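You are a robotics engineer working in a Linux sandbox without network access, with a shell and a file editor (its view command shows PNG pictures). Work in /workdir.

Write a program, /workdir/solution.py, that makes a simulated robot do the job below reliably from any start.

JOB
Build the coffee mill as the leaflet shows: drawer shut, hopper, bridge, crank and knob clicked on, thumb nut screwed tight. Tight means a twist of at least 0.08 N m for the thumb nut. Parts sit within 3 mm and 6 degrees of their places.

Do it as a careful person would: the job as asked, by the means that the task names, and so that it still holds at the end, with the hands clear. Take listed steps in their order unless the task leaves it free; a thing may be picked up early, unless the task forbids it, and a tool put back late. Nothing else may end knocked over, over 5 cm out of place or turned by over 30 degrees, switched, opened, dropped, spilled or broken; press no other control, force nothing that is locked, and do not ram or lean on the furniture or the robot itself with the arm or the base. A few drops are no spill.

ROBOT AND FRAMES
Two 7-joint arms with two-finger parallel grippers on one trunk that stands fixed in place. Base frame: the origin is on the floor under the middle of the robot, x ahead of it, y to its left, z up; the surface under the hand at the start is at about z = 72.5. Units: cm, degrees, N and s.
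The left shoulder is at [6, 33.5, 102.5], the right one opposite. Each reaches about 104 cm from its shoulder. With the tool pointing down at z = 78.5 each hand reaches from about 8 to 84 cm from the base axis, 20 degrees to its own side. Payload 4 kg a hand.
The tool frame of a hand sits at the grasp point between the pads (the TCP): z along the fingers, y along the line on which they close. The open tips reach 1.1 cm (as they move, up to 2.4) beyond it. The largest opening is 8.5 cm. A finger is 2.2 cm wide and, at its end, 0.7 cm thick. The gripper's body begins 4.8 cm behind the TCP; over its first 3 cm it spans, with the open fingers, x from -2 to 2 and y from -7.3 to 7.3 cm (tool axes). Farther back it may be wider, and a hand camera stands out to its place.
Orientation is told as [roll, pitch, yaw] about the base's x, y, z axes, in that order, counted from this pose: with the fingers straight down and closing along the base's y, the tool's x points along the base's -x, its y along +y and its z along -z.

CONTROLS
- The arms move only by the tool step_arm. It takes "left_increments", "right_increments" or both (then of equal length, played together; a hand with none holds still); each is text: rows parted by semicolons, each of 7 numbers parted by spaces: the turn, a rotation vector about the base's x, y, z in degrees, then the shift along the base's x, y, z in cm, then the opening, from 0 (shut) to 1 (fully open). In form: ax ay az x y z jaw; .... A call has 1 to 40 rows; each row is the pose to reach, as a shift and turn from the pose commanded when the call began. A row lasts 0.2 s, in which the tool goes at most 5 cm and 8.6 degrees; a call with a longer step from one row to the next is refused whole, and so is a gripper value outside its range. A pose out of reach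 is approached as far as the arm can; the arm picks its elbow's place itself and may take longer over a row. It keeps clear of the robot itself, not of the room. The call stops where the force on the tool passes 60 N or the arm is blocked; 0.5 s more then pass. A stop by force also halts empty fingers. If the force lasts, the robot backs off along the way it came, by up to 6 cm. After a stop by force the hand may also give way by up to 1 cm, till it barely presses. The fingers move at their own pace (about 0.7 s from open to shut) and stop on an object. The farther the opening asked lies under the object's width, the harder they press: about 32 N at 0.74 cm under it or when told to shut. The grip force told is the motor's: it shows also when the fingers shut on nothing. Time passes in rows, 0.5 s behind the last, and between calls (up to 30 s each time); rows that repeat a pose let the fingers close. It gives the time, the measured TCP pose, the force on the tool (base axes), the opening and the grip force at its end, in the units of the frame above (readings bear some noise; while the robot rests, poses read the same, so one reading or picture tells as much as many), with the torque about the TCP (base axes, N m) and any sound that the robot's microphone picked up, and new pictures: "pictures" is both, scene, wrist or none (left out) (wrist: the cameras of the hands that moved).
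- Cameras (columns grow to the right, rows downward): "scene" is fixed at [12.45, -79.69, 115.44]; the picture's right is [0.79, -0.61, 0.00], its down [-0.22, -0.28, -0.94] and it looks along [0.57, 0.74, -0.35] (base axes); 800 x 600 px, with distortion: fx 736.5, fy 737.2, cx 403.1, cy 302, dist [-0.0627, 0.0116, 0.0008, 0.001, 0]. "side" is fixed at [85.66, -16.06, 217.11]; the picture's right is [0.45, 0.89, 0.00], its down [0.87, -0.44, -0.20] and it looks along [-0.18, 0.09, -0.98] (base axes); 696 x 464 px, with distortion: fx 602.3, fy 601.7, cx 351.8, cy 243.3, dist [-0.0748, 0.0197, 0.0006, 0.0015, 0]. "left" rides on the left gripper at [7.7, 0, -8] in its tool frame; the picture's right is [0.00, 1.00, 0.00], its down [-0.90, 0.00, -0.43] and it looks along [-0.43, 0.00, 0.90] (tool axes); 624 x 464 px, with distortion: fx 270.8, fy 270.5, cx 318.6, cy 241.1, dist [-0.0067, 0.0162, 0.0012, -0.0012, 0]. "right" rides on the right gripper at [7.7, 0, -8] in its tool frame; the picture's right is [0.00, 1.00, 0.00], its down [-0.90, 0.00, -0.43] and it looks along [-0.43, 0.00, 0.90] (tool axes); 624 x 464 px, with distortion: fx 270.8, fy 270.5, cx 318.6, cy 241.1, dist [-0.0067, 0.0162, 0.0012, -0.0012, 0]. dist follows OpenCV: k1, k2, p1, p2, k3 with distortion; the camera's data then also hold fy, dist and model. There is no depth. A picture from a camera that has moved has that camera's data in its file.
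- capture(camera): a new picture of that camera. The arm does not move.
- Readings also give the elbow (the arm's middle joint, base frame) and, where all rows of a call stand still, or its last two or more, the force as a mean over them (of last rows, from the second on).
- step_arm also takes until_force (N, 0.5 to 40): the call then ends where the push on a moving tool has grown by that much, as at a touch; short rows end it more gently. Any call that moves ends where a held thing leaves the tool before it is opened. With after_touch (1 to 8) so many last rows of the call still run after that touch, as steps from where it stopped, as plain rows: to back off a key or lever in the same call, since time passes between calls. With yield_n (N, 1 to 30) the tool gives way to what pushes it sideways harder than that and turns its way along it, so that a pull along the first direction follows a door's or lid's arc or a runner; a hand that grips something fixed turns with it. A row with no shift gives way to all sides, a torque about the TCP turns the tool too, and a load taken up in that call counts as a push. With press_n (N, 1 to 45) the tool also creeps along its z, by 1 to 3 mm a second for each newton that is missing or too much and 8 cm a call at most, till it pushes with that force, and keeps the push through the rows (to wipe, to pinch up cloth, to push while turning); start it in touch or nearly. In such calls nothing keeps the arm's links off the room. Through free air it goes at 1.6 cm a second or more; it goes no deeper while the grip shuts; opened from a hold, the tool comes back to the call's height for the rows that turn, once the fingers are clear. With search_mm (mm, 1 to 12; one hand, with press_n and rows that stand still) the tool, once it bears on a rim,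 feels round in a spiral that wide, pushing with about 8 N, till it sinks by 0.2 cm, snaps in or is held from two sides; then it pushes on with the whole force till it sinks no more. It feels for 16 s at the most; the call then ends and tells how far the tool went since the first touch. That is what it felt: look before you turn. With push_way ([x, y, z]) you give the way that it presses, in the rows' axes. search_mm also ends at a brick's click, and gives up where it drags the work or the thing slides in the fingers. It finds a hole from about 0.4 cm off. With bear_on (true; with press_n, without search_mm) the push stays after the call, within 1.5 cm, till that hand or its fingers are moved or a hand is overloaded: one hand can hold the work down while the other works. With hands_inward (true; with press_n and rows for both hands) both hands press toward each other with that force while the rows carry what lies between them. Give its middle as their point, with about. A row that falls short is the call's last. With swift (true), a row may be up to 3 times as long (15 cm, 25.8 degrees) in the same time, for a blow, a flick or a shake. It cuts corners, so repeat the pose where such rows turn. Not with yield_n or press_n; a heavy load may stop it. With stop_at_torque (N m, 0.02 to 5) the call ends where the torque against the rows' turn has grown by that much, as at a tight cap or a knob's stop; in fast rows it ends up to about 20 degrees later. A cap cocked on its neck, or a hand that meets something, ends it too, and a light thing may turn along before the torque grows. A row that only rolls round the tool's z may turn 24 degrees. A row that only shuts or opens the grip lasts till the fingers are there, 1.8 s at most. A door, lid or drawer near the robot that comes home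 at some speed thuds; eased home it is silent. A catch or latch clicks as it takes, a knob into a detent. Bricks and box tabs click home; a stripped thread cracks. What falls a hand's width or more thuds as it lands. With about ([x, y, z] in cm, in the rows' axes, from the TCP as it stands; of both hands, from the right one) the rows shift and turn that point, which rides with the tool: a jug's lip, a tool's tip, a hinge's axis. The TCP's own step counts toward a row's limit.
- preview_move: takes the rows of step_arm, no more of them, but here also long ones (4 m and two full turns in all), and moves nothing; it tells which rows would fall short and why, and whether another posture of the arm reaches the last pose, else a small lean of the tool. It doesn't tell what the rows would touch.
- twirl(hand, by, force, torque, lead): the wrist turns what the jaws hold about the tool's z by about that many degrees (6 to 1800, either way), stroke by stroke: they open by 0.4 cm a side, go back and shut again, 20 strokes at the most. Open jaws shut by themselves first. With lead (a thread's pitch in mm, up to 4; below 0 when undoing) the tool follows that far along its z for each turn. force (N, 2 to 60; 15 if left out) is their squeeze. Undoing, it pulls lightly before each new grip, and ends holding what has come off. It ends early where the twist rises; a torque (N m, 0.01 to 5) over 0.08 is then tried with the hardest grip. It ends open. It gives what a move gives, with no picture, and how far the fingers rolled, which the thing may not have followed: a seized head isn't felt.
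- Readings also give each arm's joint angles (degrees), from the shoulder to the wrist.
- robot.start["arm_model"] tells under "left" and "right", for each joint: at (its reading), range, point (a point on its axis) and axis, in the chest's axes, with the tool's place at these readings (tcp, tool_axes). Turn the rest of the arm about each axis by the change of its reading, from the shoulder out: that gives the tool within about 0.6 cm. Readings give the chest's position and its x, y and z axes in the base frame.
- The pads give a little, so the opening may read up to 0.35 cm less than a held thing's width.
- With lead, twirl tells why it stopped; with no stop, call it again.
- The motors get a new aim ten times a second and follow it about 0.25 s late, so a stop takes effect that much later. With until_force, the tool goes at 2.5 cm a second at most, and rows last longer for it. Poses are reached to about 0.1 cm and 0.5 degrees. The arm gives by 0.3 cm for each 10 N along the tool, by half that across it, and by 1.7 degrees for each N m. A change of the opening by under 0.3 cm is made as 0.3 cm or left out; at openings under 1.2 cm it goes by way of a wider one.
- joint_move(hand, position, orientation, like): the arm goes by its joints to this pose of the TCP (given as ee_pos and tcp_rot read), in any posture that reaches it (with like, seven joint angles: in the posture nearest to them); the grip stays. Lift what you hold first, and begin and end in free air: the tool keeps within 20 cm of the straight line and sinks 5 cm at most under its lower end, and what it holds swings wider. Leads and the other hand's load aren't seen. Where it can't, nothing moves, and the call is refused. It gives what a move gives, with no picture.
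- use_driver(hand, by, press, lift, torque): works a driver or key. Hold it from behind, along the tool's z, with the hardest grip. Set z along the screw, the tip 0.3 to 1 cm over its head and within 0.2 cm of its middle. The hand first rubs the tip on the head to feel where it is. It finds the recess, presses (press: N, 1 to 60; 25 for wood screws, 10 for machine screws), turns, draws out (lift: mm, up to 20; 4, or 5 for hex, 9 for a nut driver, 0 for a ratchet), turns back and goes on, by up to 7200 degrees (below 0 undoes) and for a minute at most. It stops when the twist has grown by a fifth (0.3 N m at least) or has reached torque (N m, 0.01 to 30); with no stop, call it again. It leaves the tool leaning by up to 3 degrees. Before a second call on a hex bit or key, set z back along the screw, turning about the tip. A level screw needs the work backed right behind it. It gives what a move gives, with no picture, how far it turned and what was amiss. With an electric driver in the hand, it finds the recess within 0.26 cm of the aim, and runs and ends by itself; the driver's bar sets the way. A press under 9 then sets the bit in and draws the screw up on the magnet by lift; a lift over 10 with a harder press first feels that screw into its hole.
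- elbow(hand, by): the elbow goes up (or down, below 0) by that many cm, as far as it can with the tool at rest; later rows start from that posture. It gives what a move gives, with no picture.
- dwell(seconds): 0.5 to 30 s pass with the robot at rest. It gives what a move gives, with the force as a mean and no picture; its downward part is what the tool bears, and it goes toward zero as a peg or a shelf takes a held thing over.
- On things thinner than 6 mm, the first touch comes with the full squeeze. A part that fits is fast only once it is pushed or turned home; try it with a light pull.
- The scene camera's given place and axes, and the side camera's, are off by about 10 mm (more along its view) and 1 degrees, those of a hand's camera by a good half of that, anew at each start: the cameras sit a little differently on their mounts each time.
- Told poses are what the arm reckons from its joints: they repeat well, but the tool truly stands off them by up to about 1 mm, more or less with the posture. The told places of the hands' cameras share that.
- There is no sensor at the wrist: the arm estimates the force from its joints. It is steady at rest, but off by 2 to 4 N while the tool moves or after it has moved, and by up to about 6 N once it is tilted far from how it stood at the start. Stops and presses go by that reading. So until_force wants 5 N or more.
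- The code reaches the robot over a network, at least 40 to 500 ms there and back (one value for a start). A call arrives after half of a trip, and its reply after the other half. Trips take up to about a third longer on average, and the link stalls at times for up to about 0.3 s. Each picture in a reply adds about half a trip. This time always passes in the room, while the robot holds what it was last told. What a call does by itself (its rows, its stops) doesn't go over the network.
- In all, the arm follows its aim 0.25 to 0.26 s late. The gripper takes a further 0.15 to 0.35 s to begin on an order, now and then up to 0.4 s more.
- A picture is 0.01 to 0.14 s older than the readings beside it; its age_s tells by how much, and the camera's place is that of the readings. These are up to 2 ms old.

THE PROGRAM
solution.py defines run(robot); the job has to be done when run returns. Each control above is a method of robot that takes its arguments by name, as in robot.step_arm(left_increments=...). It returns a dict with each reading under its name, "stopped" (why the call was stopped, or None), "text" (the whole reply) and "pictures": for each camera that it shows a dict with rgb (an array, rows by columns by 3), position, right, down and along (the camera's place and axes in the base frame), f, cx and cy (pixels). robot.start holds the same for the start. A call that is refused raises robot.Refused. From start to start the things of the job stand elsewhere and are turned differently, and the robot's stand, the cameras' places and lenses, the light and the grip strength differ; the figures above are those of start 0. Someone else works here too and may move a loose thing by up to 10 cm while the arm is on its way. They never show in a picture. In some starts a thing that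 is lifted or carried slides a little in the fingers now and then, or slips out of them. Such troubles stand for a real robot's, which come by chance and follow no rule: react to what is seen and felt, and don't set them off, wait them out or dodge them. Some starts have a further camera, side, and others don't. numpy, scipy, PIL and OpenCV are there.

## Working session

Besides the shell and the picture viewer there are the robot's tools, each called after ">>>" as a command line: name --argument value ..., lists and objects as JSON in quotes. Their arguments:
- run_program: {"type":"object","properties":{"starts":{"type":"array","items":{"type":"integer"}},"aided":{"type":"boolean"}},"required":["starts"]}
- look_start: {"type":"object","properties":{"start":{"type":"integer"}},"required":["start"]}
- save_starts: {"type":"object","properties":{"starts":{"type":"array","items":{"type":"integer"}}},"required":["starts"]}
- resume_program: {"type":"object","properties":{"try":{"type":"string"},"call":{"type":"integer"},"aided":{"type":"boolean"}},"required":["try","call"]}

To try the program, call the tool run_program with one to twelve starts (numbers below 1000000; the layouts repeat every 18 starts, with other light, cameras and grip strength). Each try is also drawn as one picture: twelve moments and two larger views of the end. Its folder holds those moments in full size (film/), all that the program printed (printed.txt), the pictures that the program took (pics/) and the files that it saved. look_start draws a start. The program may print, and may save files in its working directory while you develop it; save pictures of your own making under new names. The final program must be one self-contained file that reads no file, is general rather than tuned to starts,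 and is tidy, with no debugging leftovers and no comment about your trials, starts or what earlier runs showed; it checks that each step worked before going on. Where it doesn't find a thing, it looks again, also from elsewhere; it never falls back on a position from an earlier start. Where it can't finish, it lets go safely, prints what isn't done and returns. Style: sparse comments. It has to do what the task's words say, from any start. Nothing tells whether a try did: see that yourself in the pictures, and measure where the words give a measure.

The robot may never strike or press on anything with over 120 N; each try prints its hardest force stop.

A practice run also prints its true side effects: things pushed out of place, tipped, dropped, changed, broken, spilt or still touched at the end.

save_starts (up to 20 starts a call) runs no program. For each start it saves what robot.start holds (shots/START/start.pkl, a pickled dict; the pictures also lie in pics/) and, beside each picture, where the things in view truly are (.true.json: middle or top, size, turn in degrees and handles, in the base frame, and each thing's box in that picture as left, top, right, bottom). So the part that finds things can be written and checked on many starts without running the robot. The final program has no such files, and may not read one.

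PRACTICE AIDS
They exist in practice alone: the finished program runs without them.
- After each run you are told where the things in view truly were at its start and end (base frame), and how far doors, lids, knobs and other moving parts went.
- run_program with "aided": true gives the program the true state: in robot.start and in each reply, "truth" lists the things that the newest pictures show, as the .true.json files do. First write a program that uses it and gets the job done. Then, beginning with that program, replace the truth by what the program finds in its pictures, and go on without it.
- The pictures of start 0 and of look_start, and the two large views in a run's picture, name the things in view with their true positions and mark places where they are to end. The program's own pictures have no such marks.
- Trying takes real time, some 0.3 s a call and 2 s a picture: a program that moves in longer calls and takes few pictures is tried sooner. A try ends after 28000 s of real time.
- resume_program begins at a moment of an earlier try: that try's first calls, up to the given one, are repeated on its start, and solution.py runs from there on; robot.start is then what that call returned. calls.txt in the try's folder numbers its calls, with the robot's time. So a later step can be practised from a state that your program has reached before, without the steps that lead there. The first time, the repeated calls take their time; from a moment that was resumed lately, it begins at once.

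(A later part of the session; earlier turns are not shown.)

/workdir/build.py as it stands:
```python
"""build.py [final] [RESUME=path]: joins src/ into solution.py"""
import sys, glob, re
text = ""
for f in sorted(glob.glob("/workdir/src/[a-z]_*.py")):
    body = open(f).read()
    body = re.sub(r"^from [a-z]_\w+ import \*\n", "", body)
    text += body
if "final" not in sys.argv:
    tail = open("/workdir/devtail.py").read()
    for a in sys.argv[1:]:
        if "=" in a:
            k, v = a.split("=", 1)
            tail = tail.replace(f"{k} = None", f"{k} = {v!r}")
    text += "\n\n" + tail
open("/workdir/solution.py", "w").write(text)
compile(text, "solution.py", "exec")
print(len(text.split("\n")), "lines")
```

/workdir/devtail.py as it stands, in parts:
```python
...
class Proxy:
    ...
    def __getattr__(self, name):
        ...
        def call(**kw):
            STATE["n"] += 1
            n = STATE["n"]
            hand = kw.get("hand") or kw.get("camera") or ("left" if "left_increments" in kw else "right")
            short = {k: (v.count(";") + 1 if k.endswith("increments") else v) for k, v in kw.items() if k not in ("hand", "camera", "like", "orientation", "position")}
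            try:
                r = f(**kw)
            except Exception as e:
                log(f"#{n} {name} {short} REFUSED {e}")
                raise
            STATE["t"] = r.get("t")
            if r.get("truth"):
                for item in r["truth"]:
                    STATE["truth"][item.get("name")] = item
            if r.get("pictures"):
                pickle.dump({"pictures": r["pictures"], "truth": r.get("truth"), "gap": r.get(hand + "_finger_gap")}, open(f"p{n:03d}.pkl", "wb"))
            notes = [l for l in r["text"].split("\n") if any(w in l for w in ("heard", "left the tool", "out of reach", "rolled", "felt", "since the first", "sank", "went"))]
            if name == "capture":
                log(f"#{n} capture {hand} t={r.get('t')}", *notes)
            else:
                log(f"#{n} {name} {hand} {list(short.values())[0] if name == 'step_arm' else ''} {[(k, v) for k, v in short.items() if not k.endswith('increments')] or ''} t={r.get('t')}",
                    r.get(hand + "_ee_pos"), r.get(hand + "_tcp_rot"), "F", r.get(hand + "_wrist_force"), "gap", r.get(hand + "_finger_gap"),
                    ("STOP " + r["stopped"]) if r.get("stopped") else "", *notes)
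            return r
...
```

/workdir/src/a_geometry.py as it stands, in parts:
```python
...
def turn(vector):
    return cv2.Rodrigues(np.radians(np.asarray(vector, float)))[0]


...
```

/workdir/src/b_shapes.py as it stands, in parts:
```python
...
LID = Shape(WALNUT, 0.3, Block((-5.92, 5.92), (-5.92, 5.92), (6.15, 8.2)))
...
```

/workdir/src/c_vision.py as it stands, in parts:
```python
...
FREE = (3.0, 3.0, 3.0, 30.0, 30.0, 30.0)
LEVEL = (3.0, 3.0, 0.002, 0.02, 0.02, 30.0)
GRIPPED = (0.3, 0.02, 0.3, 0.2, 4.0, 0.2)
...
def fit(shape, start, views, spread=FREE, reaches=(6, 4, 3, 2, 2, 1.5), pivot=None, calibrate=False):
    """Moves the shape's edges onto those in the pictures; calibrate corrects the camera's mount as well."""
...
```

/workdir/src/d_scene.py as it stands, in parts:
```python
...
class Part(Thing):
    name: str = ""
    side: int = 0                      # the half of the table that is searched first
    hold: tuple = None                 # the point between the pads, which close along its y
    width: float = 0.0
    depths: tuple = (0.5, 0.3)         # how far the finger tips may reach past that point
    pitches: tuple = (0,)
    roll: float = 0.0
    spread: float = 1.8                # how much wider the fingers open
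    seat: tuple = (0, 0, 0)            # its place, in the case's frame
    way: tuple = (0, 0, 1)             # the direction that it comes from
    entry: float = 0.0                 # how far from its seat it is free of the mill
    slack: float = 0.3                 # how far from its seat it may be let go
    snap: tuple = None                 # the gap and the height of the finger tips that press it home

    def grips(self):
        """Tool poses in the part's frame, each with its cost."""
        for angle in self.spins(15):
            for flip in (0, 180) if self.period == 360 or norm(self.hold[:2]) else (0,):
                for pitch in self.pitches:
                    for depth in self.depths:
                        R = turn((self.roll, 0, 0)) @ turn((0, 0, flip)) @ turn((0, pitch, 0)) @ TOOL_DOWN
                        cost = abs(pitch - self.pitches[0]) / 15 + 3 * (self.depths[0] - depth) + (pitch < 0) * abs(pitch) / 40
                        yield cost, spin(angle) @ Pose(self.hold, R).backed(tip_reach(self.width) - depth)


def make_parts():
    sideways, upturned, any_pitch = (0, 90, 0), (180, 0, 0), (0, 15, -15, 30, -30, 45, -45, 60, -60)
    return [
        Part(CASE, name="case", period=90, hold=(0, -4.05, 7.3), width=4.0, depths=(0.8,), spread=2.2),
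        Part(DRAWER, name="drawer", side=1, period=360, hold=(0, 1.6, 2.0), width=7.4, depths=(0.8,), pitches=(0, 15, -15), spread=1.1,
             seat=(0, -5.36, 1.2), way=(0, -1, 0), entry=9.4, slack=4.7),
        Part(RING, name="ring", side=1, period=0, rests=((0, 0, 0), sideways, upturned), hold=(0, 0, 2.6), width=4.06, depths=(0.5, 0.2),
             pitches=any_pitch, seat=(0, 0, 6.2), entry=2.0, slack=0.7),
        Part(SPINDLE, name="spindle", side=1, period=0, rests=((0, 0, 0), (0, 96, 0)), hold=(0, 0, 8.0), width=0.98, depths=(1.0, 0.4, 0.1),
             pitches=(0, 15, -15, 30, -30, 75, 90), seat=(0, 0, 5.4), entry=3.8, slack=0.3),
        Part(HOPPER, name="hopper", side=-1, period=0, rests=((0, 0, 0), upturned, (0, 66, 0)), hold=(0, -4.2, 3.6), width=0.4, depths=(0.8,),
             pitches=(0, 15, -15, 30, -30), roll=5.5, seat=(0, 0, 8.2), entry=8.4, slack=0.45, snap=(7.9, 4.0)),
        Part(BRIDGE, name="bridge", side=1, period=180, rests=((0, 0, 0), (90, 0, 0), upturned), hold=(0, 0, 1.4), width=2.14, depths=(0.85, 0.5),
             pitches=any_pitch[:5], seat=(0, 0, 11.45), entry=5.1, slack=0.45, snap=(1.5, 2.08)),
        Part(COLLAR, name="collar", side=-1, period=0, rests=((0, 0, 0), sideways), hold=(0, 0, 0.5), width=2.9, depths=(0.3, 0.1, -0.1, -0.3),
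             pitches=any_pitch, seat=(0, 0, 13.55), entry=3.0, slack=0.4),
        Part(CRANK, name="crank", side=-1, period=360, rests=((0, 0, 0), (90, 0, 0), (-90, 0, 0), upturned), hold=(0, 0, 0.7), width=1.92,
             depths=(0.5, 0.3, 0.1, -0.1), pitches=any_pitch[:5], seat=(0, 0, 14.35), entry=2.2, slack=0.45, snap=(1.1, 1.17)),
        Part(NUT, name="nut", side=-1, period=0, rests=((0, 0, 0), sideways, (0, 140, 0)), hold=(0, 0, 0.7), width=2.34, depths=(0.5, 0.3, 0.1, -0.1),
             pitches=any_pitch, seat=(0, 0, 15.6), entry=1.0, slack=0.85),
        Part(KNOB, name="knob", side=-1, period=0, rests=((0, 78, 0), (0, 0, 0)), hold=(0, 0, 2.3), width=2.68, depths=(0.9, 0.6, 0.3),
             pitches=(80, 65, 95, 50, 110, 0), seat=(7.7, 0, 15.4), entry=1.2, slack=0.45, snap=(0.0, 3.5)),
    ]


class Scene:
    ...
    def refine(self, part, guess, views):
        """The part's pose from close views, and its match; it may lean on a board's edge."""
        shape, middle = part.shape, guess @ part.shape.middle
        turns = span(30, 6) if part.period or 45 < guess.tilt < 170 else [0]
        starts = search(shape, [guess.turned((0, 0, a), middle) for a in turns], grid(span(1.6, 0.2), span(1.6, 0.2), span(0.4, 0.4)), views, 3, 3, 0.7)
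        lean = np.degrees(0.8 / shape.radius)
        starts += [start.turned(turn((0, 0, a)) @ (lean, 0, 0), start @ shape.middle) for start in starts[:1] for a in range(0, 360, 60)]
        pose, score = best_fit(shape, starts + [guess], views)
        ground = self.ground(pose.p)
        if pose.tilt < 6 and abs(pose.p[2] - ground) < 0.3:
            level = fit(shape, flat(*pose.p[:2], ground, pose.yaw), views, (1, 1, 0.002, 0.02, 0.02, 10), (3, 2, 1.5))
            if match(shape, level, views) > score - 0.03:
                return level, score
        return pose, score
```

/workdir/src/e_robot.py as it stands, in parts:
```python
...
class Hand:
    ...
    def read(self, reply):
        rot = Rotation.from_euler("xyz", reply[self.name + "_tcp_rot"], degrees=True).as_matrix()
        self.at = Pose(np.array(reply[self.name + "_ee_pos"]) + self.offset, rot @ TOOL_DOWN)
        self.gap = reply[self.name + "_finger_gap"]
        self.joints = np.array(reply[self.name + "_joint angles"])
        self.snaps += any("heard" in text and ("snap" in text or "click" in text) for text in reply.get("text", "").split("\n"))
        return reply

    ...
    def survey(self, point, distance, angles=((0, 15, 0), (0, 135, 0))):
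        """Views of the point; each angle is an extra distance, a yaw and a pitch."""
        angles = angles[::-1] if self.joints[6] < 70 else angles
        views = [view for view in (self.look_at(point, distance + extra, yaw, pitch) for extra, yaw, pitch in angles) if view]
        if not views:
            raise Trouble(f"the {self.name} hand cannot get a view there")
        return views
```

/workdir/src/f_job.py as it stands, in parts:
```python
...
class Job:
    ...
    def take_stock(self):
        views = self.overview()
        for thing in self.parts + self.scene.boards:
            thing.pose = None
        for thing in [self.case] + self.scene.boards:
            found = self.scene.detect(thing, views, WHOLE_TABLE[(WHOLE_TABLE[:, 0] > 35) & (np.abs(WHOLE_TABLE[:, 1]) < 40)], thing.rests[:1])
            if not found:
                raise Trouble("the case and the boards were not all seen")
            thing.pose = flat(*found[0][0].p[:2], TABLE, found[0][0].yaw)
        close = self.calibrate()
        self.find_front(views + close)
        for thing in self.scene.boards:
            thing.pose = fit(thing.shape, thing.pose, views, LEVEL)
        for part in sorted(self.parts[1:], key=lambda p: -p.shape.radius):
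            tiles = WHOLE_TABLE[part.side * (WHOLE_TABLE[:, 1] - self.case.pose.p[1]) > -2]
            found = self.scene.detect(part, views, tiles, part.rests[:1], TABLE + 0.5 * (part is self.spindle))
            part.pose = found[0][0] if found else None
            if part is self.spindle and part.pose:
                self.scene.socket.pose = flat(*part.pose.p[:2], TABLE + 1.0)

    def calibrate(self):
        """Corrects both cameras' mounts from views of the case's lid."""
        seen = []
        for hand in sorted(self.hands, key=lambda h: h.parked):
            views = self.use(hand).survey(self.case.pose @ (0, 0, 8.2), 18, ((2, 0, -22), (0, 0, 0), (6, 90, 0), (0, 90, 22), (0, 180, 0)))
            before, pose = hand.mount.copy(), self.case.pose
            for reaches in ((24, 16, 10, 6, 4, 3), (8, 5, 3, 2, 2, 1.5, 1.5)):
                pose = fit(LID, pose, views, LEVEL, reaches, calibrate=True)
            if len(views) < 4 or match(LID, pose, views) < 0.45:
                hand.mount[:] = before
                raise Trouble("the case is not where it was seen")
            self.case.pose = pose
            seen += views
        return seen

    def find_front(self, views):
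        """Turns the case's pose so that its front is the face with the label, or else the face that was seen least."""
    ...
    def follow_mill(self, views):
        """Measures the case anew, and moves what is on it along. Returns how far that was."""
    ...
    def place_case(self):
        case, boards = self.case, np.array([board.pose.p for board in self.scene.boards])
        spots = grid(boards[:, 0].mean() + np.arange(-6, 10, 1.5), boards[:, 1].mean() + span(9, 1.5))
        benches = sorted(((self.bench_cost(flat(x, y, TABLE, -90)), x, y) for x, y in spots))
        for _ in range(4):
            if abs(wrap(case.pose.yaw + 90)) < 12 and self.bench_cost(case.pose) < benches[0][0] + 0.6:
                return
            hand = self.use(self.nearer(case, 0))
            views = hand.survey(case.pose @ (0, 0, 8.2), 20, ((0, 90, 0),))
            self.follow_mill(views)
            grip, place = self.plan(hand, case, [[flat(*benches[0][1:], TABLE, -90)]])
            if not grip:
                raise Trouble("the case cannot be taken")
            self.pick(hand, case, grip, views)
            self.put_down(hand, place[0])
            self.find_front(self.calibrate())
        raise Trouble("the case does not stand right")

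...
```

```bash
cd /workdir && python - <<'EOF'
def sub(p, a, b, n=1):
    s=open(p).read()
    assert s.count(a)>=1, a
    open(p,'w').write(s.replace(a,b))
d='/workdir/src/d_scene.py'; f='/workdir/src/f_job.py'; c='/workdir/src/c_vision.py'
sub(d,"""    hold: tuple = None                 # the point between the pads, which close along its y
""","""    hold: tuple = None                 # the point between the pads
    stance: tuple = (0, 0, 0)          # the hand's turn from pointing down and closing along y
""")
sub(d,"    roll: float = 0.0\n","")
sub(d,"turn((self.roll, 0, 0))","turn(self.stance)")
sub(d,"roll=5.5","stance=(5.5, 0, 0)")
sub(d,"hold=(0, 1.6, 2.0), width=7.4,","hold=(0, 1.6, 2.0), stance=(0, 0, 90), width=7.4,")
sub(c,"LEVEL = (3.0, 3.0, 0.002, 0.02, 0.02, 30.0)","LEVEL = (3.0, 3.0, 1e-5, 1e-4, 1e-4, 30.0)")
sub(d,"(1, 1, 0.002, 0.02, 0.02, 10)","LEVEL")
sub(f,"""        close = self.calibrate()
""","""        close = self.calibrate(views)
""")
sub(f,"""    def calibrate(self):""","""    def calibrate(self, far):""")
sub(f,"""            for reaches in ((24, 16, 10, 6, 4, 3), (8, 5, 3, 2, 2, 1.5, 1.5)):
                pose = fit(LID, pose, views, LEVEL, reaches, calibrate=True)
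""","""            pose = fit(LID, pose, views, LEVEL, (24, 16, 10, 6, 4, 3), calibrate=True)
            pose = fit(LID, pose, views + [view for view in far if view.mount is hand.mount], LEVEL, (12, 8, 5, 3, 2, 2, 1.5, 1.5), calibrate=True)
""")
sub(f,"""            self.find_front(self.calibrate())
""","""            views = hand.survey(case.pose @ (0, 0, 8.2), 18, ((2, 0, -22), (0, 90, 0), (0, 180, 0)))
            self.follow_mill(views)
            self.find_front(views)
""")
EOF
python build.py
```

```text
1403 lines
```

>>> run_program --starts '[47]' --aided true

```text
start 47: the program ran to its end; ended at 972 s after 361 calls; force stops 0; side effects: none; picture: runs/029_start47/film.png
truly, at the start (base frame, cm): coffee mill case middle [63.2, -2.6, 76.6], turned 44.0 degrees; grounds drawer middle [44.5, 17.6, 75.5], turned -143.0 degrees; burr ring middle [48.4, 34.2, 74.8], turned 38.0 degrees; burr spindle middle [68.8, 19.0, 79.1], turned -89.0 degrees; notched collar middle [42.0, -35.2, 73.7], turned -138.0 degrees; bean hopper middle [64.9, -21.4, 75.3], turned -126.0 degrees; bearing bridge middle [59.4, 27.0, 74.3], turned 26.0 degrees; mill crank middle [71.9, -35.0, 74.1], turned -121.0 degrees; thumb nut middle [48.9, -21.0, 74.2], turned -160.0 degrees; crank knob middle [48.1, -29.1, 74.5], turned -125.0 degrees; cream prep board middle [58.8, 24.4, 73.4], turned -89.0 degrees; green prep board middle [56.6, -29.7, 72.9], turned -97.0 degrees
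truly, at the end (base frame, cm): coffee mill case middle [53.1, -4.0, 76.6], turned -90.0 degrees; grounds drawer middle [50.4, -4.0, 75.9], turned -90.0 degrees; burr ring middle [52.8, -4.0, 80.2], turned 92.0 degrees; burr spindle middle [52.8, -4.0, 83.5], turned -51.0 degrees; notched collar middle [52.8, -4.1, 86.5], turned 170.0 degrees; bean hopper middle [52.8, -4.0, 82.7], turned 29.0 degrees; bearing bridge middle [52.8, -4.0, 85.1], turned 90.0 degrees; mill crank middle [52.9, -7.9, 88.0], turned -88.0 degrees; thumb nut middle [52.8, -4.1, 89.1], turned 145.0 degrees; crank knob middle [53.0, -11.9, 89.6], turned -48.0 degrees; green prep board middle [56.6, -29.7, 72.9], turned -97.0 degrees; cream prep board middle [58.8, 24.4, 73.4], turned -89.0 degrees; yellow beaker middle [68.5, -50.0, 76.9], turned -90.0 degrees
the hopper is not in its place; trying again
the collar is not in its place; trying again
the collar is not in its place; trying again
The coffee mill is built.
calls 361 t 972.3 cpu 77
```

View /workdir/runs/029_start47/film.png

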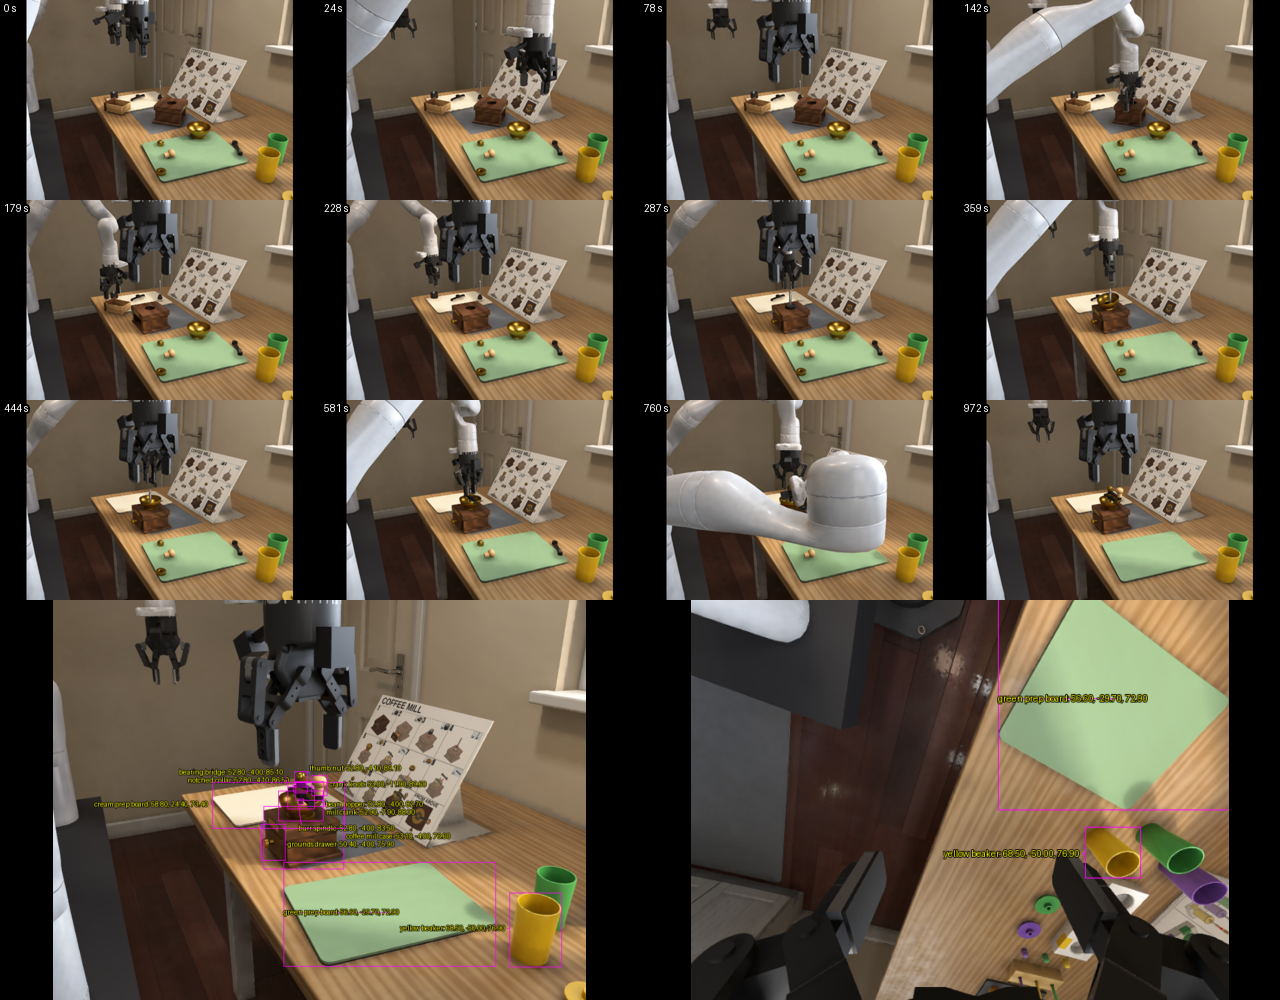

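```bash
cd /workdir && grep -n "calibrate \[" runs/029_start47/log.txt | cut -c1-250; grep -v -E "capture|^ *> (inspect|find|fetch|follow_mill|check_grip|measure_lean|plan)" runs/029_start47/log.txt | sed -n '/STATE drawer/,/STATE bridge/p' | sed 's/step_arm //; s/  */ /g' | cut -c1-200
```

```text
24:  > calibrate [V4 V6 V8 V10 V14..]
47:  < calibrate [V22 V24 V26 V28 V30..] case <63.30 -2.76 72.50 y44.1 t0.0> mounts [0.4, 0.5, 0.66, -1.45, -0.18, -0.34] [-0.33, 0.12, -0.07, -0.13, 0.66, -0.41] cpu 0.8
STATE drawer at call 61
> mount drawer
 #62 right 3 t=164.9 [47.89, -4.28, 101.58] [0.0, -21.9, 0.3] F [0.0, -0.3, -1.1] gap 8.53 
 #63 joint_move right t=169.0 [35.99, -42.01, 105.48] [-0.1, -0.2, -69.7] F [1.1, 0.0, -0.8] gap 8.53 
 #64 left 8 t=171.4 [42.27, 16.88, 88.32] [0.1, -0.1, 14.8] F [0.9, 1.5, -0.7] gap 8.53 
 #66 left 17 t=176.0 [46.18, 15.87, 88.46] [-0.1, -0.2, 135.2] F [-0.4, -0.1, -1.1] gap 8.53 
 best_fit <42.50 20.18 73.29 y-142.8 t0.5> 0.64
 < inspect [<42.50 20.15 73.30 y-142.8 t0.0> 0.64 [V65 V67]] pose <42.55 20.05 73.22 y-143.2 t0.6> cpu 1.1
 < find [left [V65 V67]] pose <42.50 20.15 73.30 y-142.8 t0.0> cpu 1.1
 < plan [<0.00 1.60 2.70 y0.0 t180.0> [<42.40 -4.06 73.67 y-89.4 t0.2> <35.70 -4.13 73.66 y-89.4 t0.2>]] pose <42.50 20.15 73.30 y-142.8 t0.0> cpu 0.0
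 > pick left drawer <0.00 1.60 2.70 y0.0 t180.0> [V65 V67]
 #68 left 3 t=178.7 [43.51, 18.88, 80.91] [-0.2, 0.1, 127.3] F [0.3, 0.4, 1.0] gap 8.53 
 #70 left 7 [('until_force', 8)] t=182.0 [43.51, 18.85, 75.96] [-0.1, 0.0, 127.3] F [-0.2, 0.1, 1.2] gap 8.53 
 #71 left 1 t=184.1 [43.54, 18.88, 76.01] [-0.2, 0.1, 127.3] F [-0.1, 0.2, 3.1] gap 7.39 
 #72 left 2 t=185.2 [43.56, 18.89, 76.97] [0.0, 0.2, 127.4] F [-0.4, 0.6, -1.4] gap 7.39 
 < pick pose <42.50 20.15 73.30 y-142.8 t0.0> cpu 0.1
 > insert left drawer 0.00
 #73 left 15 t=189.3 [37.34, -4.14, 76.3] [0.1, 0.2, -179.7] F [-0.1, 0.1, -1.3] gap 7.39 
 best_fit <-1.60 0.09 2.82 y110.5 t179.8> 0.52
 < check_grip held <-1.60 0.09 2.82 y110.5 t179.8> [126.9, 127.49, 0.27] cpu 0.5
 > lower left drawer 0.00
 #75 left 3 t=191.5 [39.03, -3.99, 76.43] [0.4, 0.6, -178.6] F [-0.3, -0.5, -2.1] gap 7.39 
 #76 left 15 [('until_force', 7)] t=195.2 [44.3, -4.02, 76.47] [0.3, 0.6, -178.8] F [0.1, -2.0, -1.0] gap 7.39 
 < lower True pose <42.50 20.15 73.30 y-142.8 t0.0> cpu 0.0
 #77 left 1 t=196.6 [44.3, -4.01, 76.46] [0.3, 0.7, -178.8] F [0.9, -0.5, -0.6] gap 8.47 
 #78 left 3 t=197.9 [44.28, -3.95, 80.51] [0.4, 0.7, -178.8] F [1.1, 0.3, -3.1] gap 8.47 
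 < insert pose <42.67 -4.13 73.68 y-89.1 t0.5> cpu 0.8
 < fetch left pose <42.67 -4.13 73.68 y-89.1 t0.5> cpu 2.1
 > shut_drawer left
 > set_tips left [37.86, -4.2, 74.84] 0.00 [0.59, 180.59]
 #79 left 4 t=199.4 [37.96, -4.22, 79.72] [0.1, 0.1, -179.2] F [0.5, 0.5, 0.8] gap 0.0 
 #80 left 5 [('until_force', 8)] t=201.2 [38.01, -4.23, 77.23] [0.1, 0.0, -179.2] F [0.8, 0.4, 1.3] gap 0.0 
 < set_tips cpu 0.0
 #81 left 19 [('until_force', 12)] t=205.7 [43.25, -4.11, 77.21] [0.1, -0.2, -179.3] F [-6.1, -1.1, 0.2] gap 0.0 
 #82 left 2 t=206.8 [41.94, -4.06, 77.21] [0.1, 0.1, -179.2] F [0.8, -0.9, -0.1] gap 0.0 
 #83 left 1 t=207.7 [42.01, -4.12, 78.22] [0.2, 0.1, -179.2] F [-0.6, -0.8, -1.4] gap 0.0 
 < shut_drawer cpu 0.1
 > measure left drawer
 #84 left 20 t=212.7 [45.59, -5.37, 86.92] [0.3, -9.9, 40.5] F [0.3, -0.3, -1.1] gap 8.53 
 #86 left 7 t=215.3 [43.56, -4.05, 86.46] [-0.2, -20.3, -0.1] F [1.0, -0.3, 0.1] gap 8.53 
 < follow_mill 0.24 case <52.70 -3.97 72.49 y-90.0 t0.2> cpu 0.0
 best_fit <47.23 -3.95 73.69 y-90.3 t0.5> 0.31
 < measure True pose <47.23 -3.95 73.69 y-90.3 t0.5> cpu 0.4
< mount pose <47.23 -3.95 73.69 y-90.3 t0.5> cpu 2.6
STATE ring at call 87
> mount ring
 #88 left 10 t=218.7 [48.44, 34.19, 82.59] [-0.1, 0.0, 15.0] F [0.7, -0.9, 0.1] gap 8.53 
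 #90 left 17 t=223.2 [48.51, 34.13, 82.68] [0.0, -0.1, 135.4] F [0.2, -0.8, -2.1] gap 8.53 
 best_fit <48.33 34.25 73.19 y-21.9 t0.8> 0.73
 < inspect [<48.33 34.25 73.19 y-21.9 t0.8> 0.73 [V89 V91]] pose <48.42 34.15 73.02 y0.6 t0.6> cpu 0.6
 < find [left [V89 V91]] pose <48.33 34.25 73.19 y-21.9 t0.8> cpu 0.6
 < plan [<0.00 0.00 4.34 y0.0 t180.0> [<52.69 -3.94 79.39 y30.0 t0.2> <52.68 -3.93 82.69 y30.0 t0.2>]] pose <48.33 34.25 73.19 y-21.9 t0.8> cpu 0.1
 > pick left ring <0.00 0.00 4.34 y0.0 t180.0> [V89 V91]
 #92 left 17 t=228.3 [48.27, 34.22, 82.5] [-0.4, -0.4, 8.2] F [0.2, 0.0, -0.9] gap 5.92 
 #94 left 7 [('until_force', 8)] t=231.6 [48.27, 34.3, 77.48] [-0.7, -0.8, 8.2] F [-0.2, 0.5, 0.2] gap 5.92 
 #95 left 1 t=233.6 [48.28, 34.26, 77.52] [-0.7, -0.8, 8.2] F [0.0, 0.5, -0.1] gap 4.15 
 #96 left 3 t=235.0 [48.24, 34.33, 78.93] [-0.7, -0.8, 8.2] F [0.5, 0.2, -3.5] gap 4.15 
 < pick pose <48.33 34.25 73.19 y-21.9 t0.8> cpu 0.1
 > insert left ring 120.00
 #97 left 18 t=239.4 [52.7, -3.92, 86.99] [-0.3, -0.1, 59.8] F [-0.1, 0.0, -2.8] gap 4.15 
 best_fit <-0.02 0.09 4.36 y-161.6 t179.8> 0.42
 < check_grip held <-0.04 0.05 4.38 y13.7 t179.7> [46.51, -173.56, 0.06] cpu 0.3
 < follow_mill 0.03 case <52.69 -4.00 72.49 y-90.0 t0.2> cpu 0.0
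 > lower left ring 120.00
 #99 left 3 t=241.5 [52.73, -4.05, 85.37] [-0.2, -0.1, 60.3] F [0.3, 0.3, -0.9] gap 4.15 
 #100 left 15 [('until_force', 7)] t=245.3 [52.74, -4.02, 82.95] [-0.2, -0.1, 60.3] F [-0.4, 1.1, 0.3] gap 4.15 
 < lower True pose <48.33 34.25 73.19 y-21.9 t0.8> cpu 0.0
 #101 left 1 t=246.6 [52.75, -4.0, 82.97] [-0.2, -0.1, 60.3] F [-0.4, 1.2, 1.5] gap 5.28 
 #102 left 2 t=247.7 [52.75, -4.01, 84.99] [-0.3, -0.1, 60.3] F [-1.1, 1.5, -1.8] gap 5.28 
 < insert pose <52.68 -3.94 78.59 y30.3 t0.2> cpu 0.5
 < fetch left pose <52.68 -3.94 78.59 y30.3 t0.2> cpu 1.3
 > measure left ring
 #103 left 8 t=250.0 [52.99, -4.38, 90.89] [-0.2, 0.2, 115.0] F [-0.8, -0.9, -1.4] gap 8.47 
 #105 left 14 t=253.9 [52.22, -4.07, 90.69] [-0.2, 0.0, 15.3] F [1.1, -1.5, -0.7] gap 8.47 
 < follow_mill 0.06 case <52.75 -3.97 72.49 y-90.0 t0.2> cpu 0.0
 best_fit <52.68 -3.79 78.67 y27.6 t3.7> 0.60
 < measure True pose <52.68 -3.79 78.67 y27.6 t3.7> cpu 0.2
< mount pose <52.68 -3.79 78.67 y27.6 t3.7> cpu 1.4
STATE spindle at call 106
> mount spindle
 #107 left 8 t=256.8 [67.53, 18.67, 89.88] [0.1, -0.2, 15.1] F [0.6, -0.1, -0.7] gap 8.47 
 #109 left 16 t=261.1 [69.91, 18.07, 89.88] [0.1, -0.1, 135.0] F [-2.2, 1.1, -0.5] gap 8.47 
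 best_fit <68.74 19.12 73.57 y-11.3 t0.2> 0.58
 < inspect [<68.74 19.12 73.57 y-11.3 t0.2> 0.58 [V108 V110]] pose <68.78 18.98 73.39 y6.4 t0.8> cpu 0.6
 < find [left [V108 V110]] pose <68.74 19.12 73.57 y-11.3 t0.2> cpu 0.6
 < plan [<0.00 0.00 9.42 y0.0 t180.0> [<52.74 -3.95 78.19 y30.0 t0.2> <52.73 -3.93 83.69 y30.0 t0.2>]] pose <68.74 19.12 73.57 y-11.3 t0.2> cpu 0.1
 > pick left spindle <0.00 0.00 9.42 y0.0 t180.0> [V108 V110]
 #111 left 18 t=266.4 [68.71, 19.0, 87.95] [-0.1, -0.1, 3.8] F [0.1, 0.7, 1.1] gap 2.75 
 #113 left 7 [('until_force', 8)] t=269.7 [68.76, 19.14, 82.97] [-0.1, -0.1, 3.8] F [0.1, 0.0, 2.0] gap 2.75 
 #114 left 1 t=271.2 [68.74, 19.14, 82.97] [-0.3, -0.5, 3.8] F [-0.4, 0.1, 1.5] gap 0.99 
 #115 left 3 t=272.6 [68.78, 19.14, 85.02] [-0.4, -0.6, 3.8] F [-0.8, 2.4, -2.1] gap 0.99 
 < pick pose <68.74 19.12 73.57 y-11.3 t0.2> cpu 0.1
 > insert left spindle 120.00
 #116 left 14 t=276.4 [52.77, -3.88, 93.13] [-0.3, -0.1, 45.1] F [-0.2, 2.1, -2.3] gap 0.99 
 best_fit <-0.17 -0.03 10.78 y-18.3 t172.2> 0.52
 < check_grip held <-0.17 -0.03 10.78 y-18.3 t172.2> [22.47, -170.8, -1.87] cpu 0.3
 < follow_mill 0.03 case <52.77 -3.95 72.49 y-90.0 t0.2> cpu 0.0
 > lower left spindle 120.00
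 #118 left 3 t=278.3 [51.65, -5.08, 92.76] [-0.1, -7.9, 45.2] F [1.5, 0.2, -1.9] gap 0.99 
 #119 left 25 [('until_force', 7)] t=284.0 [51.68, -5.08, 88.32] [-0.1, -7.9, 45.2] F [1.2, 0.7, 1.3] gap 0.99 
 < lower True pose <68.74 19.12 73.57 y-11.3 t0.2> cpu 0.0
 #120 left 1 t=285.4 [51.67, -5.09, 88.44] [-0.1, -7.9, 45.2] F [1.0, 0.2, 1.3] gap 2.2 
 #121 left 3 t=286.7 [51.3, -5.38, 91.44] [-0.2, -7.8, 45.2] F [-0.2, 0.8, -1.8] gap 2.2 
 < insert pose <52.83 -3.92 77.69 y30.2 t0.3> cpu 0.4
 < fetch left pose <52.83 -3.92 77.69 y30.2 t0.3> cpu 1.1
 > measure left spindle
 #122 left 5 t=288.4 [52.32, -4.01, 98.2] [-0.3, -0.2, 15.3] F [0.3, -0.8, -1.1] gap 8.53 
 #124 left 14 t=292.4 [53.05, -4.37, 98.13] [0.3, 0.0, 115.0] F [-0.7, 0.5, -0.3] gap 8.53 
 < follow_mill 0.04 case <52.78 -3.98 72.49 y-89.9 t0.2> cpu 0.0
 best_fit <52.77 -3.97 77.89 y-89.9 t0.2> 0.61
 < measure_lean [<52.77 -3.97 77.89 y-89.9 t0.2> 0.61] cpu 0.4
 < measure True pose <52.77 -3.97 77.89 y-89.9 t0.2> cpu 0.5
< mount pose <52.77 -3.97 77.89 y-89.9 t0.2> cpu 1.6
STATE hopper at call 125
> mount hopper
 #126 left 1 t=294.1 [52.93, -4.37, 101.39] [0.3, 0.0, 114.9] F [-0.7, -1.6, -1.9] gap 8.53 
 #127 joint_move left t=300.3 [35.94, 42.04, 105.47] [-0.2, 0.1, 70.3] F [2.2, -0.7, 1.1] gap 8.53 
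 #128 right 10 t=303.2 [63.16, -20.96, 87.14] [0.2, 0.2, -15.4] F [-0.6, -0.4, -0.7] gap 8.53 
 #130 right 16 t=307.5 [66.08, -20.21, 87.17] [-0.2, 0.0, -134.7] F [-0.2, -0.3, 0.6] gap 8.53 
 best_fit <64.82 -21.27 73.12 y-36.6 t1.0> 0.60
 < inspect [<64.91 -21.21 73.30 y-45.5 t0.0> 0.60 [V129 V131]] pose <64.79 -21.31 73.37 y3.1 t1.1> cpu 0.6
 < find [right [V129 V131]] pose <64.91 -21.21 73.30 y-45.5 t0.0> cpu 0.6
 < plan [<-3.08 3.08 5.20 y-135.0 t174.5> [<52.76 -3.95 81.14 y-129.9 t0.2> <52.75 -3.92 91.09 y-129.9 t0.2>]] pose <64.91 -21.21 73.30 y-45.5 t0.0> cpu 0.1
 > pick right hopper <-3.08 3.08 5.20 y-135.0 t174.5> [V129 V131]
 #132 right 18 t=312.8 [64.95, -16.51, 83.5] [-5.2, -0.3, -0.4] F [0.6, -0.3, -1.2] gap 2.2 
 #134 right 7 [('until_force', 8)] t=316.1 [64.91, -16.9, 78.48] [-5.6, -0.1, -0.5] F [-0.8, 0.7, 0.4] gap 2.15 
 #135 right 1 t=317.6 [64.89, -16.89, 78.47] [-5.5, 0.0, -0.5] F [-1.4, 1.0, 0.3] gap 0.43 
 #136 right 3 t=319.0 [64.91, -16.97, 80.02] [-5.8, 0.0, -0.5] F [-0.9, 0.3, -2.3] gap 0.43 
 < pick pose <64.91 -21.21 73.30 y-45.5 t0.0> cpu 0.1
 > insert right hopper -40.00
 #137 right 13 t=322.4 [57.04, -3.6, 96.3] [-5.5, -0.3, -84.8] F [-0.5, -1.1, -1.4] gap 0.43 
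 best_fit <0.03 -3.80 5.58 y146.1 t174.6> 0.58
 < check_grip held <-0.00 -3.82 5.61 y151.8 t174.5> [68.24, -164.9, 8.32] cpu 0.3
 < follow_mill 0.05 case <52.82 -4.02 72.49 y-88.7 t0.2> cpu 0.0
 > lower right hopper -40.00
 #139 right 3 t=324.5 [57.07, -3.72, 94.71] [-5.4, 0.6, -83.7] F [0.8, -0.5, -1.2] gap 0.43 
 #140 right 40 [('until_force', 7)] t=333.2 [57.09, -3.74, 87.76] [-5.2, 0.6, -83.7] F [0.5, 0.6, -0.7] gap 0.43 
 #141 right 11 [('until_force', 7)] t=336.2 [57.16, -3.66, 86.03] [-5.3, 0.5, -83.7] F [-0.5, 0.8, 3.6] gap 0.43 
 < lower True pose <64.91 -21.21 73.30 y-45.5 t0.0> cpu 0.0
 #142 right 1 t=337.3 [57.07, -3.76, 85.81] [-5.3, 0.5, -83.7] F [-0.3, -0.4, 0.7] gap 1.59 
 #143 right 2 t=338.4 [57.3, -3.72, 88.37] [-5.3, 0.5, -83.7] F [-0.1, -0.7, 0.0] gap 1.59 
 < insert pose <52.86 -3.96 80.78 y-128.6 t0.3> cpu 0.5
 < fetch right pose <52.86 -3.96 80.78 y-128.6 t0.3> cpu 1.2
 > press_home right hopper
 > set_tips right [52.84, -3.94, 85.18] 7.90 arr
 #144 right 4 t=340.0 [52.9, -4.12, 87.58] [-0.1, 0.0, -68.8] F [2.4, 2.1, 0.4] gap 7.95 
 #145 right 2 [('until_force', 8)] t=341.1 [53.02, -4.14, 86.78] [0.0, 0.0, -68.9] F [2.4, 1.4, 3.9] gap 8.12 
 < set_tips cpu 0.1
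 #146 right 6 [('press_n', 18)] t=343.6 [52.87, -4.15, 84.29] [-0.3, -0.1, -68.7] F [0.2, -0.3, 2.7] gap 7.89 
 #147 right 6 [('press_n', 27)] t=345.6 [53.17, -3.84, 84.21] [0.9, 0.2, -68.8] F [-1.4, -2.9, 27.1] gap 7.89 
 #148 right 6 [('press_n', 36)] t=347.5 [53.29, -3.75, 84.22] [1.3, 0.2, -68.8] F [-2.3, -3.4, 36.3] gap 7.89 
 #149 right 6 [('press_n', 44)] t=349.6 [53.48, -3.56, 84.22] [1.7, 0.3, -68.8] F [-2.2, -3.4, 44.2] gap 7.89 
 #150 right 3 t=350.9 [52.71, -4.19, 84.76] [-0.1, 0.0, -68.8] F [-0.5, 0.1, -1.8] gap 7.89 
 < press_home pose <52.86 -3.96 80.78 y-128.6 t0.3> cpu 0.1
 > measure right hopper
 #151 right 7 t=353.1 [53.0, -3.61, 93.88] [0.0, 0.0, -114.8] F [-0.5, 1.5, 0.3] gap 8.47 
 #153 right 14 t=357.0 [52.34, -3.99, 93.82] [0.2, -0.2, -14.9] F [0.5, -1.0, 0.8] gap 8.47 
 < follow_mill 0.13 case <52.81 -3.89 72.49 y-89.9 t0.2> cpu 0.0
 best_fit <52.74 -4.31 80.69 y-90.0 t3.0> 0.18
 best_fit <52.80 -3.87 77.89 y-89.9 t0.2> 0.42
 < measure_lean [<52.80 -3.87 77.89 y-89.9 t0.2> 0.42] cpu 0.4
 < measure False pose <52.74 -4.31 80.69 y-90.0 t3.0> cpu 0.7
! mount: the hopper is not in its place
> recover
 #155 right 1 t=358.8 [52.35, -4.0, 93.83] [0.2, -0.2, -15.0] F [0.5, -1.0, 0.8] gap 8.47 
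 #156 right 1 t=359.8 [52.38, -4.02, 94.87] [0.2, -0.3, -15.0] F [0.3, -1.3, 0.0] gap 8.47 
< recover cpu 0.0
> mount hopper
 #157 right 2 t=360.9 [51.08, -3.92, 94.45] [0.2, -0.2, -15.0] F [0.2, -0.8, 0.9] gap 8.47 
 #159 right 16 t=365.2 [53.92, -3.07, 94.46] [-0.4, 0.2, -134.8] F [-1.2, -0.7, -0.3] gap 8.47 
 best_fit <52.13 -4.19 81.20 y-104.7 t11.9> 0.59
 < inspect [<52.13 -4.19 81.20 y-104.7 t11.9> 0.59 [V158 V160]] pose <52.74 -4.31 80.69 y-90.0 t3.0> cpu 0.6
 < find [right [V158 V160]] pose <52.13 -4.19 81.20 y-104.7 t11.9> cpu 0.6
 < plan [<-3.77 -2.18 5.20 y-60.0 t174.5> [<52.80 -3.86 81.14 y130.1 t0.2> <52.78 -3.82 91.09 y130.1 t0.2>]] pose <52.13 -4.19 81.20 y-104.7 t11.9> cpu 0.0
 > pick right hopper <-3.77 -2.18 5.20 y-60.0 t174.5> [V158 V160]
 #161 right 20 t=370.9 [48.91, -0.73, 91.38] [-2.7, -11.5, 15.0] F [0.1, 0.0, 0.9] gap 2.2 
 #163 right 7 [('until_force', 8)] t=374.2 [50.06, -0.68, 86.63] [-2.6, -11.5, 15.4] F [-1.2, -0.9, 1.3] gap 2.2 
 #164 right 1 t=375.5 [50.07, -0.67, 86.62] [-2.5, -11.5, 15.4] F [-1.3, -0.8, 1.4] gap 0.49 
 #165 right 12 t=378.6 [50.07, -0.64, 94.64] [-2.5, -11.5, 15.3] F [-1.0, 0.7, -0.6] gap 0.49 
 < pick pose <52.13 -4.19 81.20 y-104.7 t11.9> cpu 0.1
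 > insert right hopper 220.00
 #166 right 18 t=383.0 [56.9, -5.37, 96.38] [-5.1, -0.3, -109.7] F [0.1, -0.1, -0.6] gap 0.49 
 best_fit <-0.03 -3.79 5.53 y92.7 t174.5> 0.63
 < check_grip held <-0.09 -3.82 5.57 y100.5 t174.2> [152.51, -88.22, 6.81] cpu 0.3
 < follow_mill 0.10 case <52.76 -3.98 72.49 y-89.9 t0.2> cpu 0.0
 > lower right hopper 220.00
 #168 right 3 t=385.0 [56.81, -5.67, 94.68] [-5.1, 1.8, -110.1] F [0.9, -0.9, 0.7] gap 0.49 
 #169 right 40 [('until_force', 7)] t=393.7 [56.8, -5.66, 87.73] [-5.2, 1.7, -110.1] F [0.7, -0.2, -1.4] gap 0.49 
 #170 right 11 [('until_force', 7)] t=396.7 [56.86, -5.61, 85.97] [-5.2, 1.6, -110.1] F [-0.1, -0.3, 3.3] gap 0.49 
 < lower True pose <52.13 -4.19 81.20 y-104.7 t11.9> cpu 0.0
 #171 right 1 t=398.4 [56.86, -5.62, 85.98] [-5.2, 1.6, -110.1] F [0.0, -0.2, 0.5] gap 1.59 
 #172 right 2 t=399.5 [56.99, -5.8, 88.31] [-5.2, 1.6, -110.1] F [0.1, -0.8, 0.2] gap 1.59 
 < insert pose <52.84 -3.95 80.76 y130.1 t0.4> cpu 0.4
 < fetch right pose <52.84 -3.95 80.76 y130.1 t0.4> cpu 1.2
 > press_home right hopper
 > set_tips right [52.83, -3.92, 85.16] 7.90 arr
 #173 right 7 t=401.9 [53.13, -4.12, 87.87] [0.1, 0.2, -80.0] F [4.0, -1.2, 6.0] gap 8.09 
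 #174 right 2 [('until_force', 8)] t=403.0 [53.16, -4.0, 87.29] [0.2, 0.4, -80.0] F [2.5, -2.0, 12.6] gap 7.92 
 < set_tips cpu 0.1
 #175 right 6 [('press_n', 18)] t=405.6 [53.21, -3.94, 85.9] [1.0, 0.1, -79.6] F [3.0, 0.5, 5.5] gap 7.8 
 #176 right 6 [('press_n', 27)] t=408.0 [53.47, -3.89, 85.55] [1.0, 0.2, -79.6] F [3.0, -2.5, 26.7] gap 8.03 heard: snap
 #177 right 2 t=409.4 [53.07, -3.9, 85.86] [1.6, 0.0, -79.6] F [1.5, 0.0, 2.2] gap 7.92 STOP stopped in row 2 (right hand): the held thing left the tool; the commanded pose is now the measured one sto
 < press_home pose <52.84 -3.95 80.76 y130.1 t0.4> cpu 0.2
 > measure right hopper
 #178 right 6 t=411.4 [52.92, -3.66, 93.72] [-0.4, 0.1, -115.2] F [0.0, 0.4, 0.6] gap 8.53 
 #180 right 14 t=415.3 [52.28, -4.02, 93.83] [0.4, 0.0, -14.7] F [-0.7, 0.6, 0.3] gap 8.53 
 < follow_mill 0.10 case <52.80 -3.89 72.49 y-89.9 t0.2> cpu 0.0
 best_fit <52.79 -3.88 80.65 y-91.1 t0.4> 0.62
 best_fit <52.79 -3.87 77.89 y-89.9 t0.1> 0.51
 < measure_lean [<52.79 -3.87 77.89 y-89.9 t0.1> 0.51] cpu 0.4
 < measure True pose <52.79 -3.88 80.65 y-91.1 t0.4> cpu 0.6
< mount pose <52.79 -3.88 80.65 y-91.1 t0.4> cpu 1.9
STATE bridge at call 181
```

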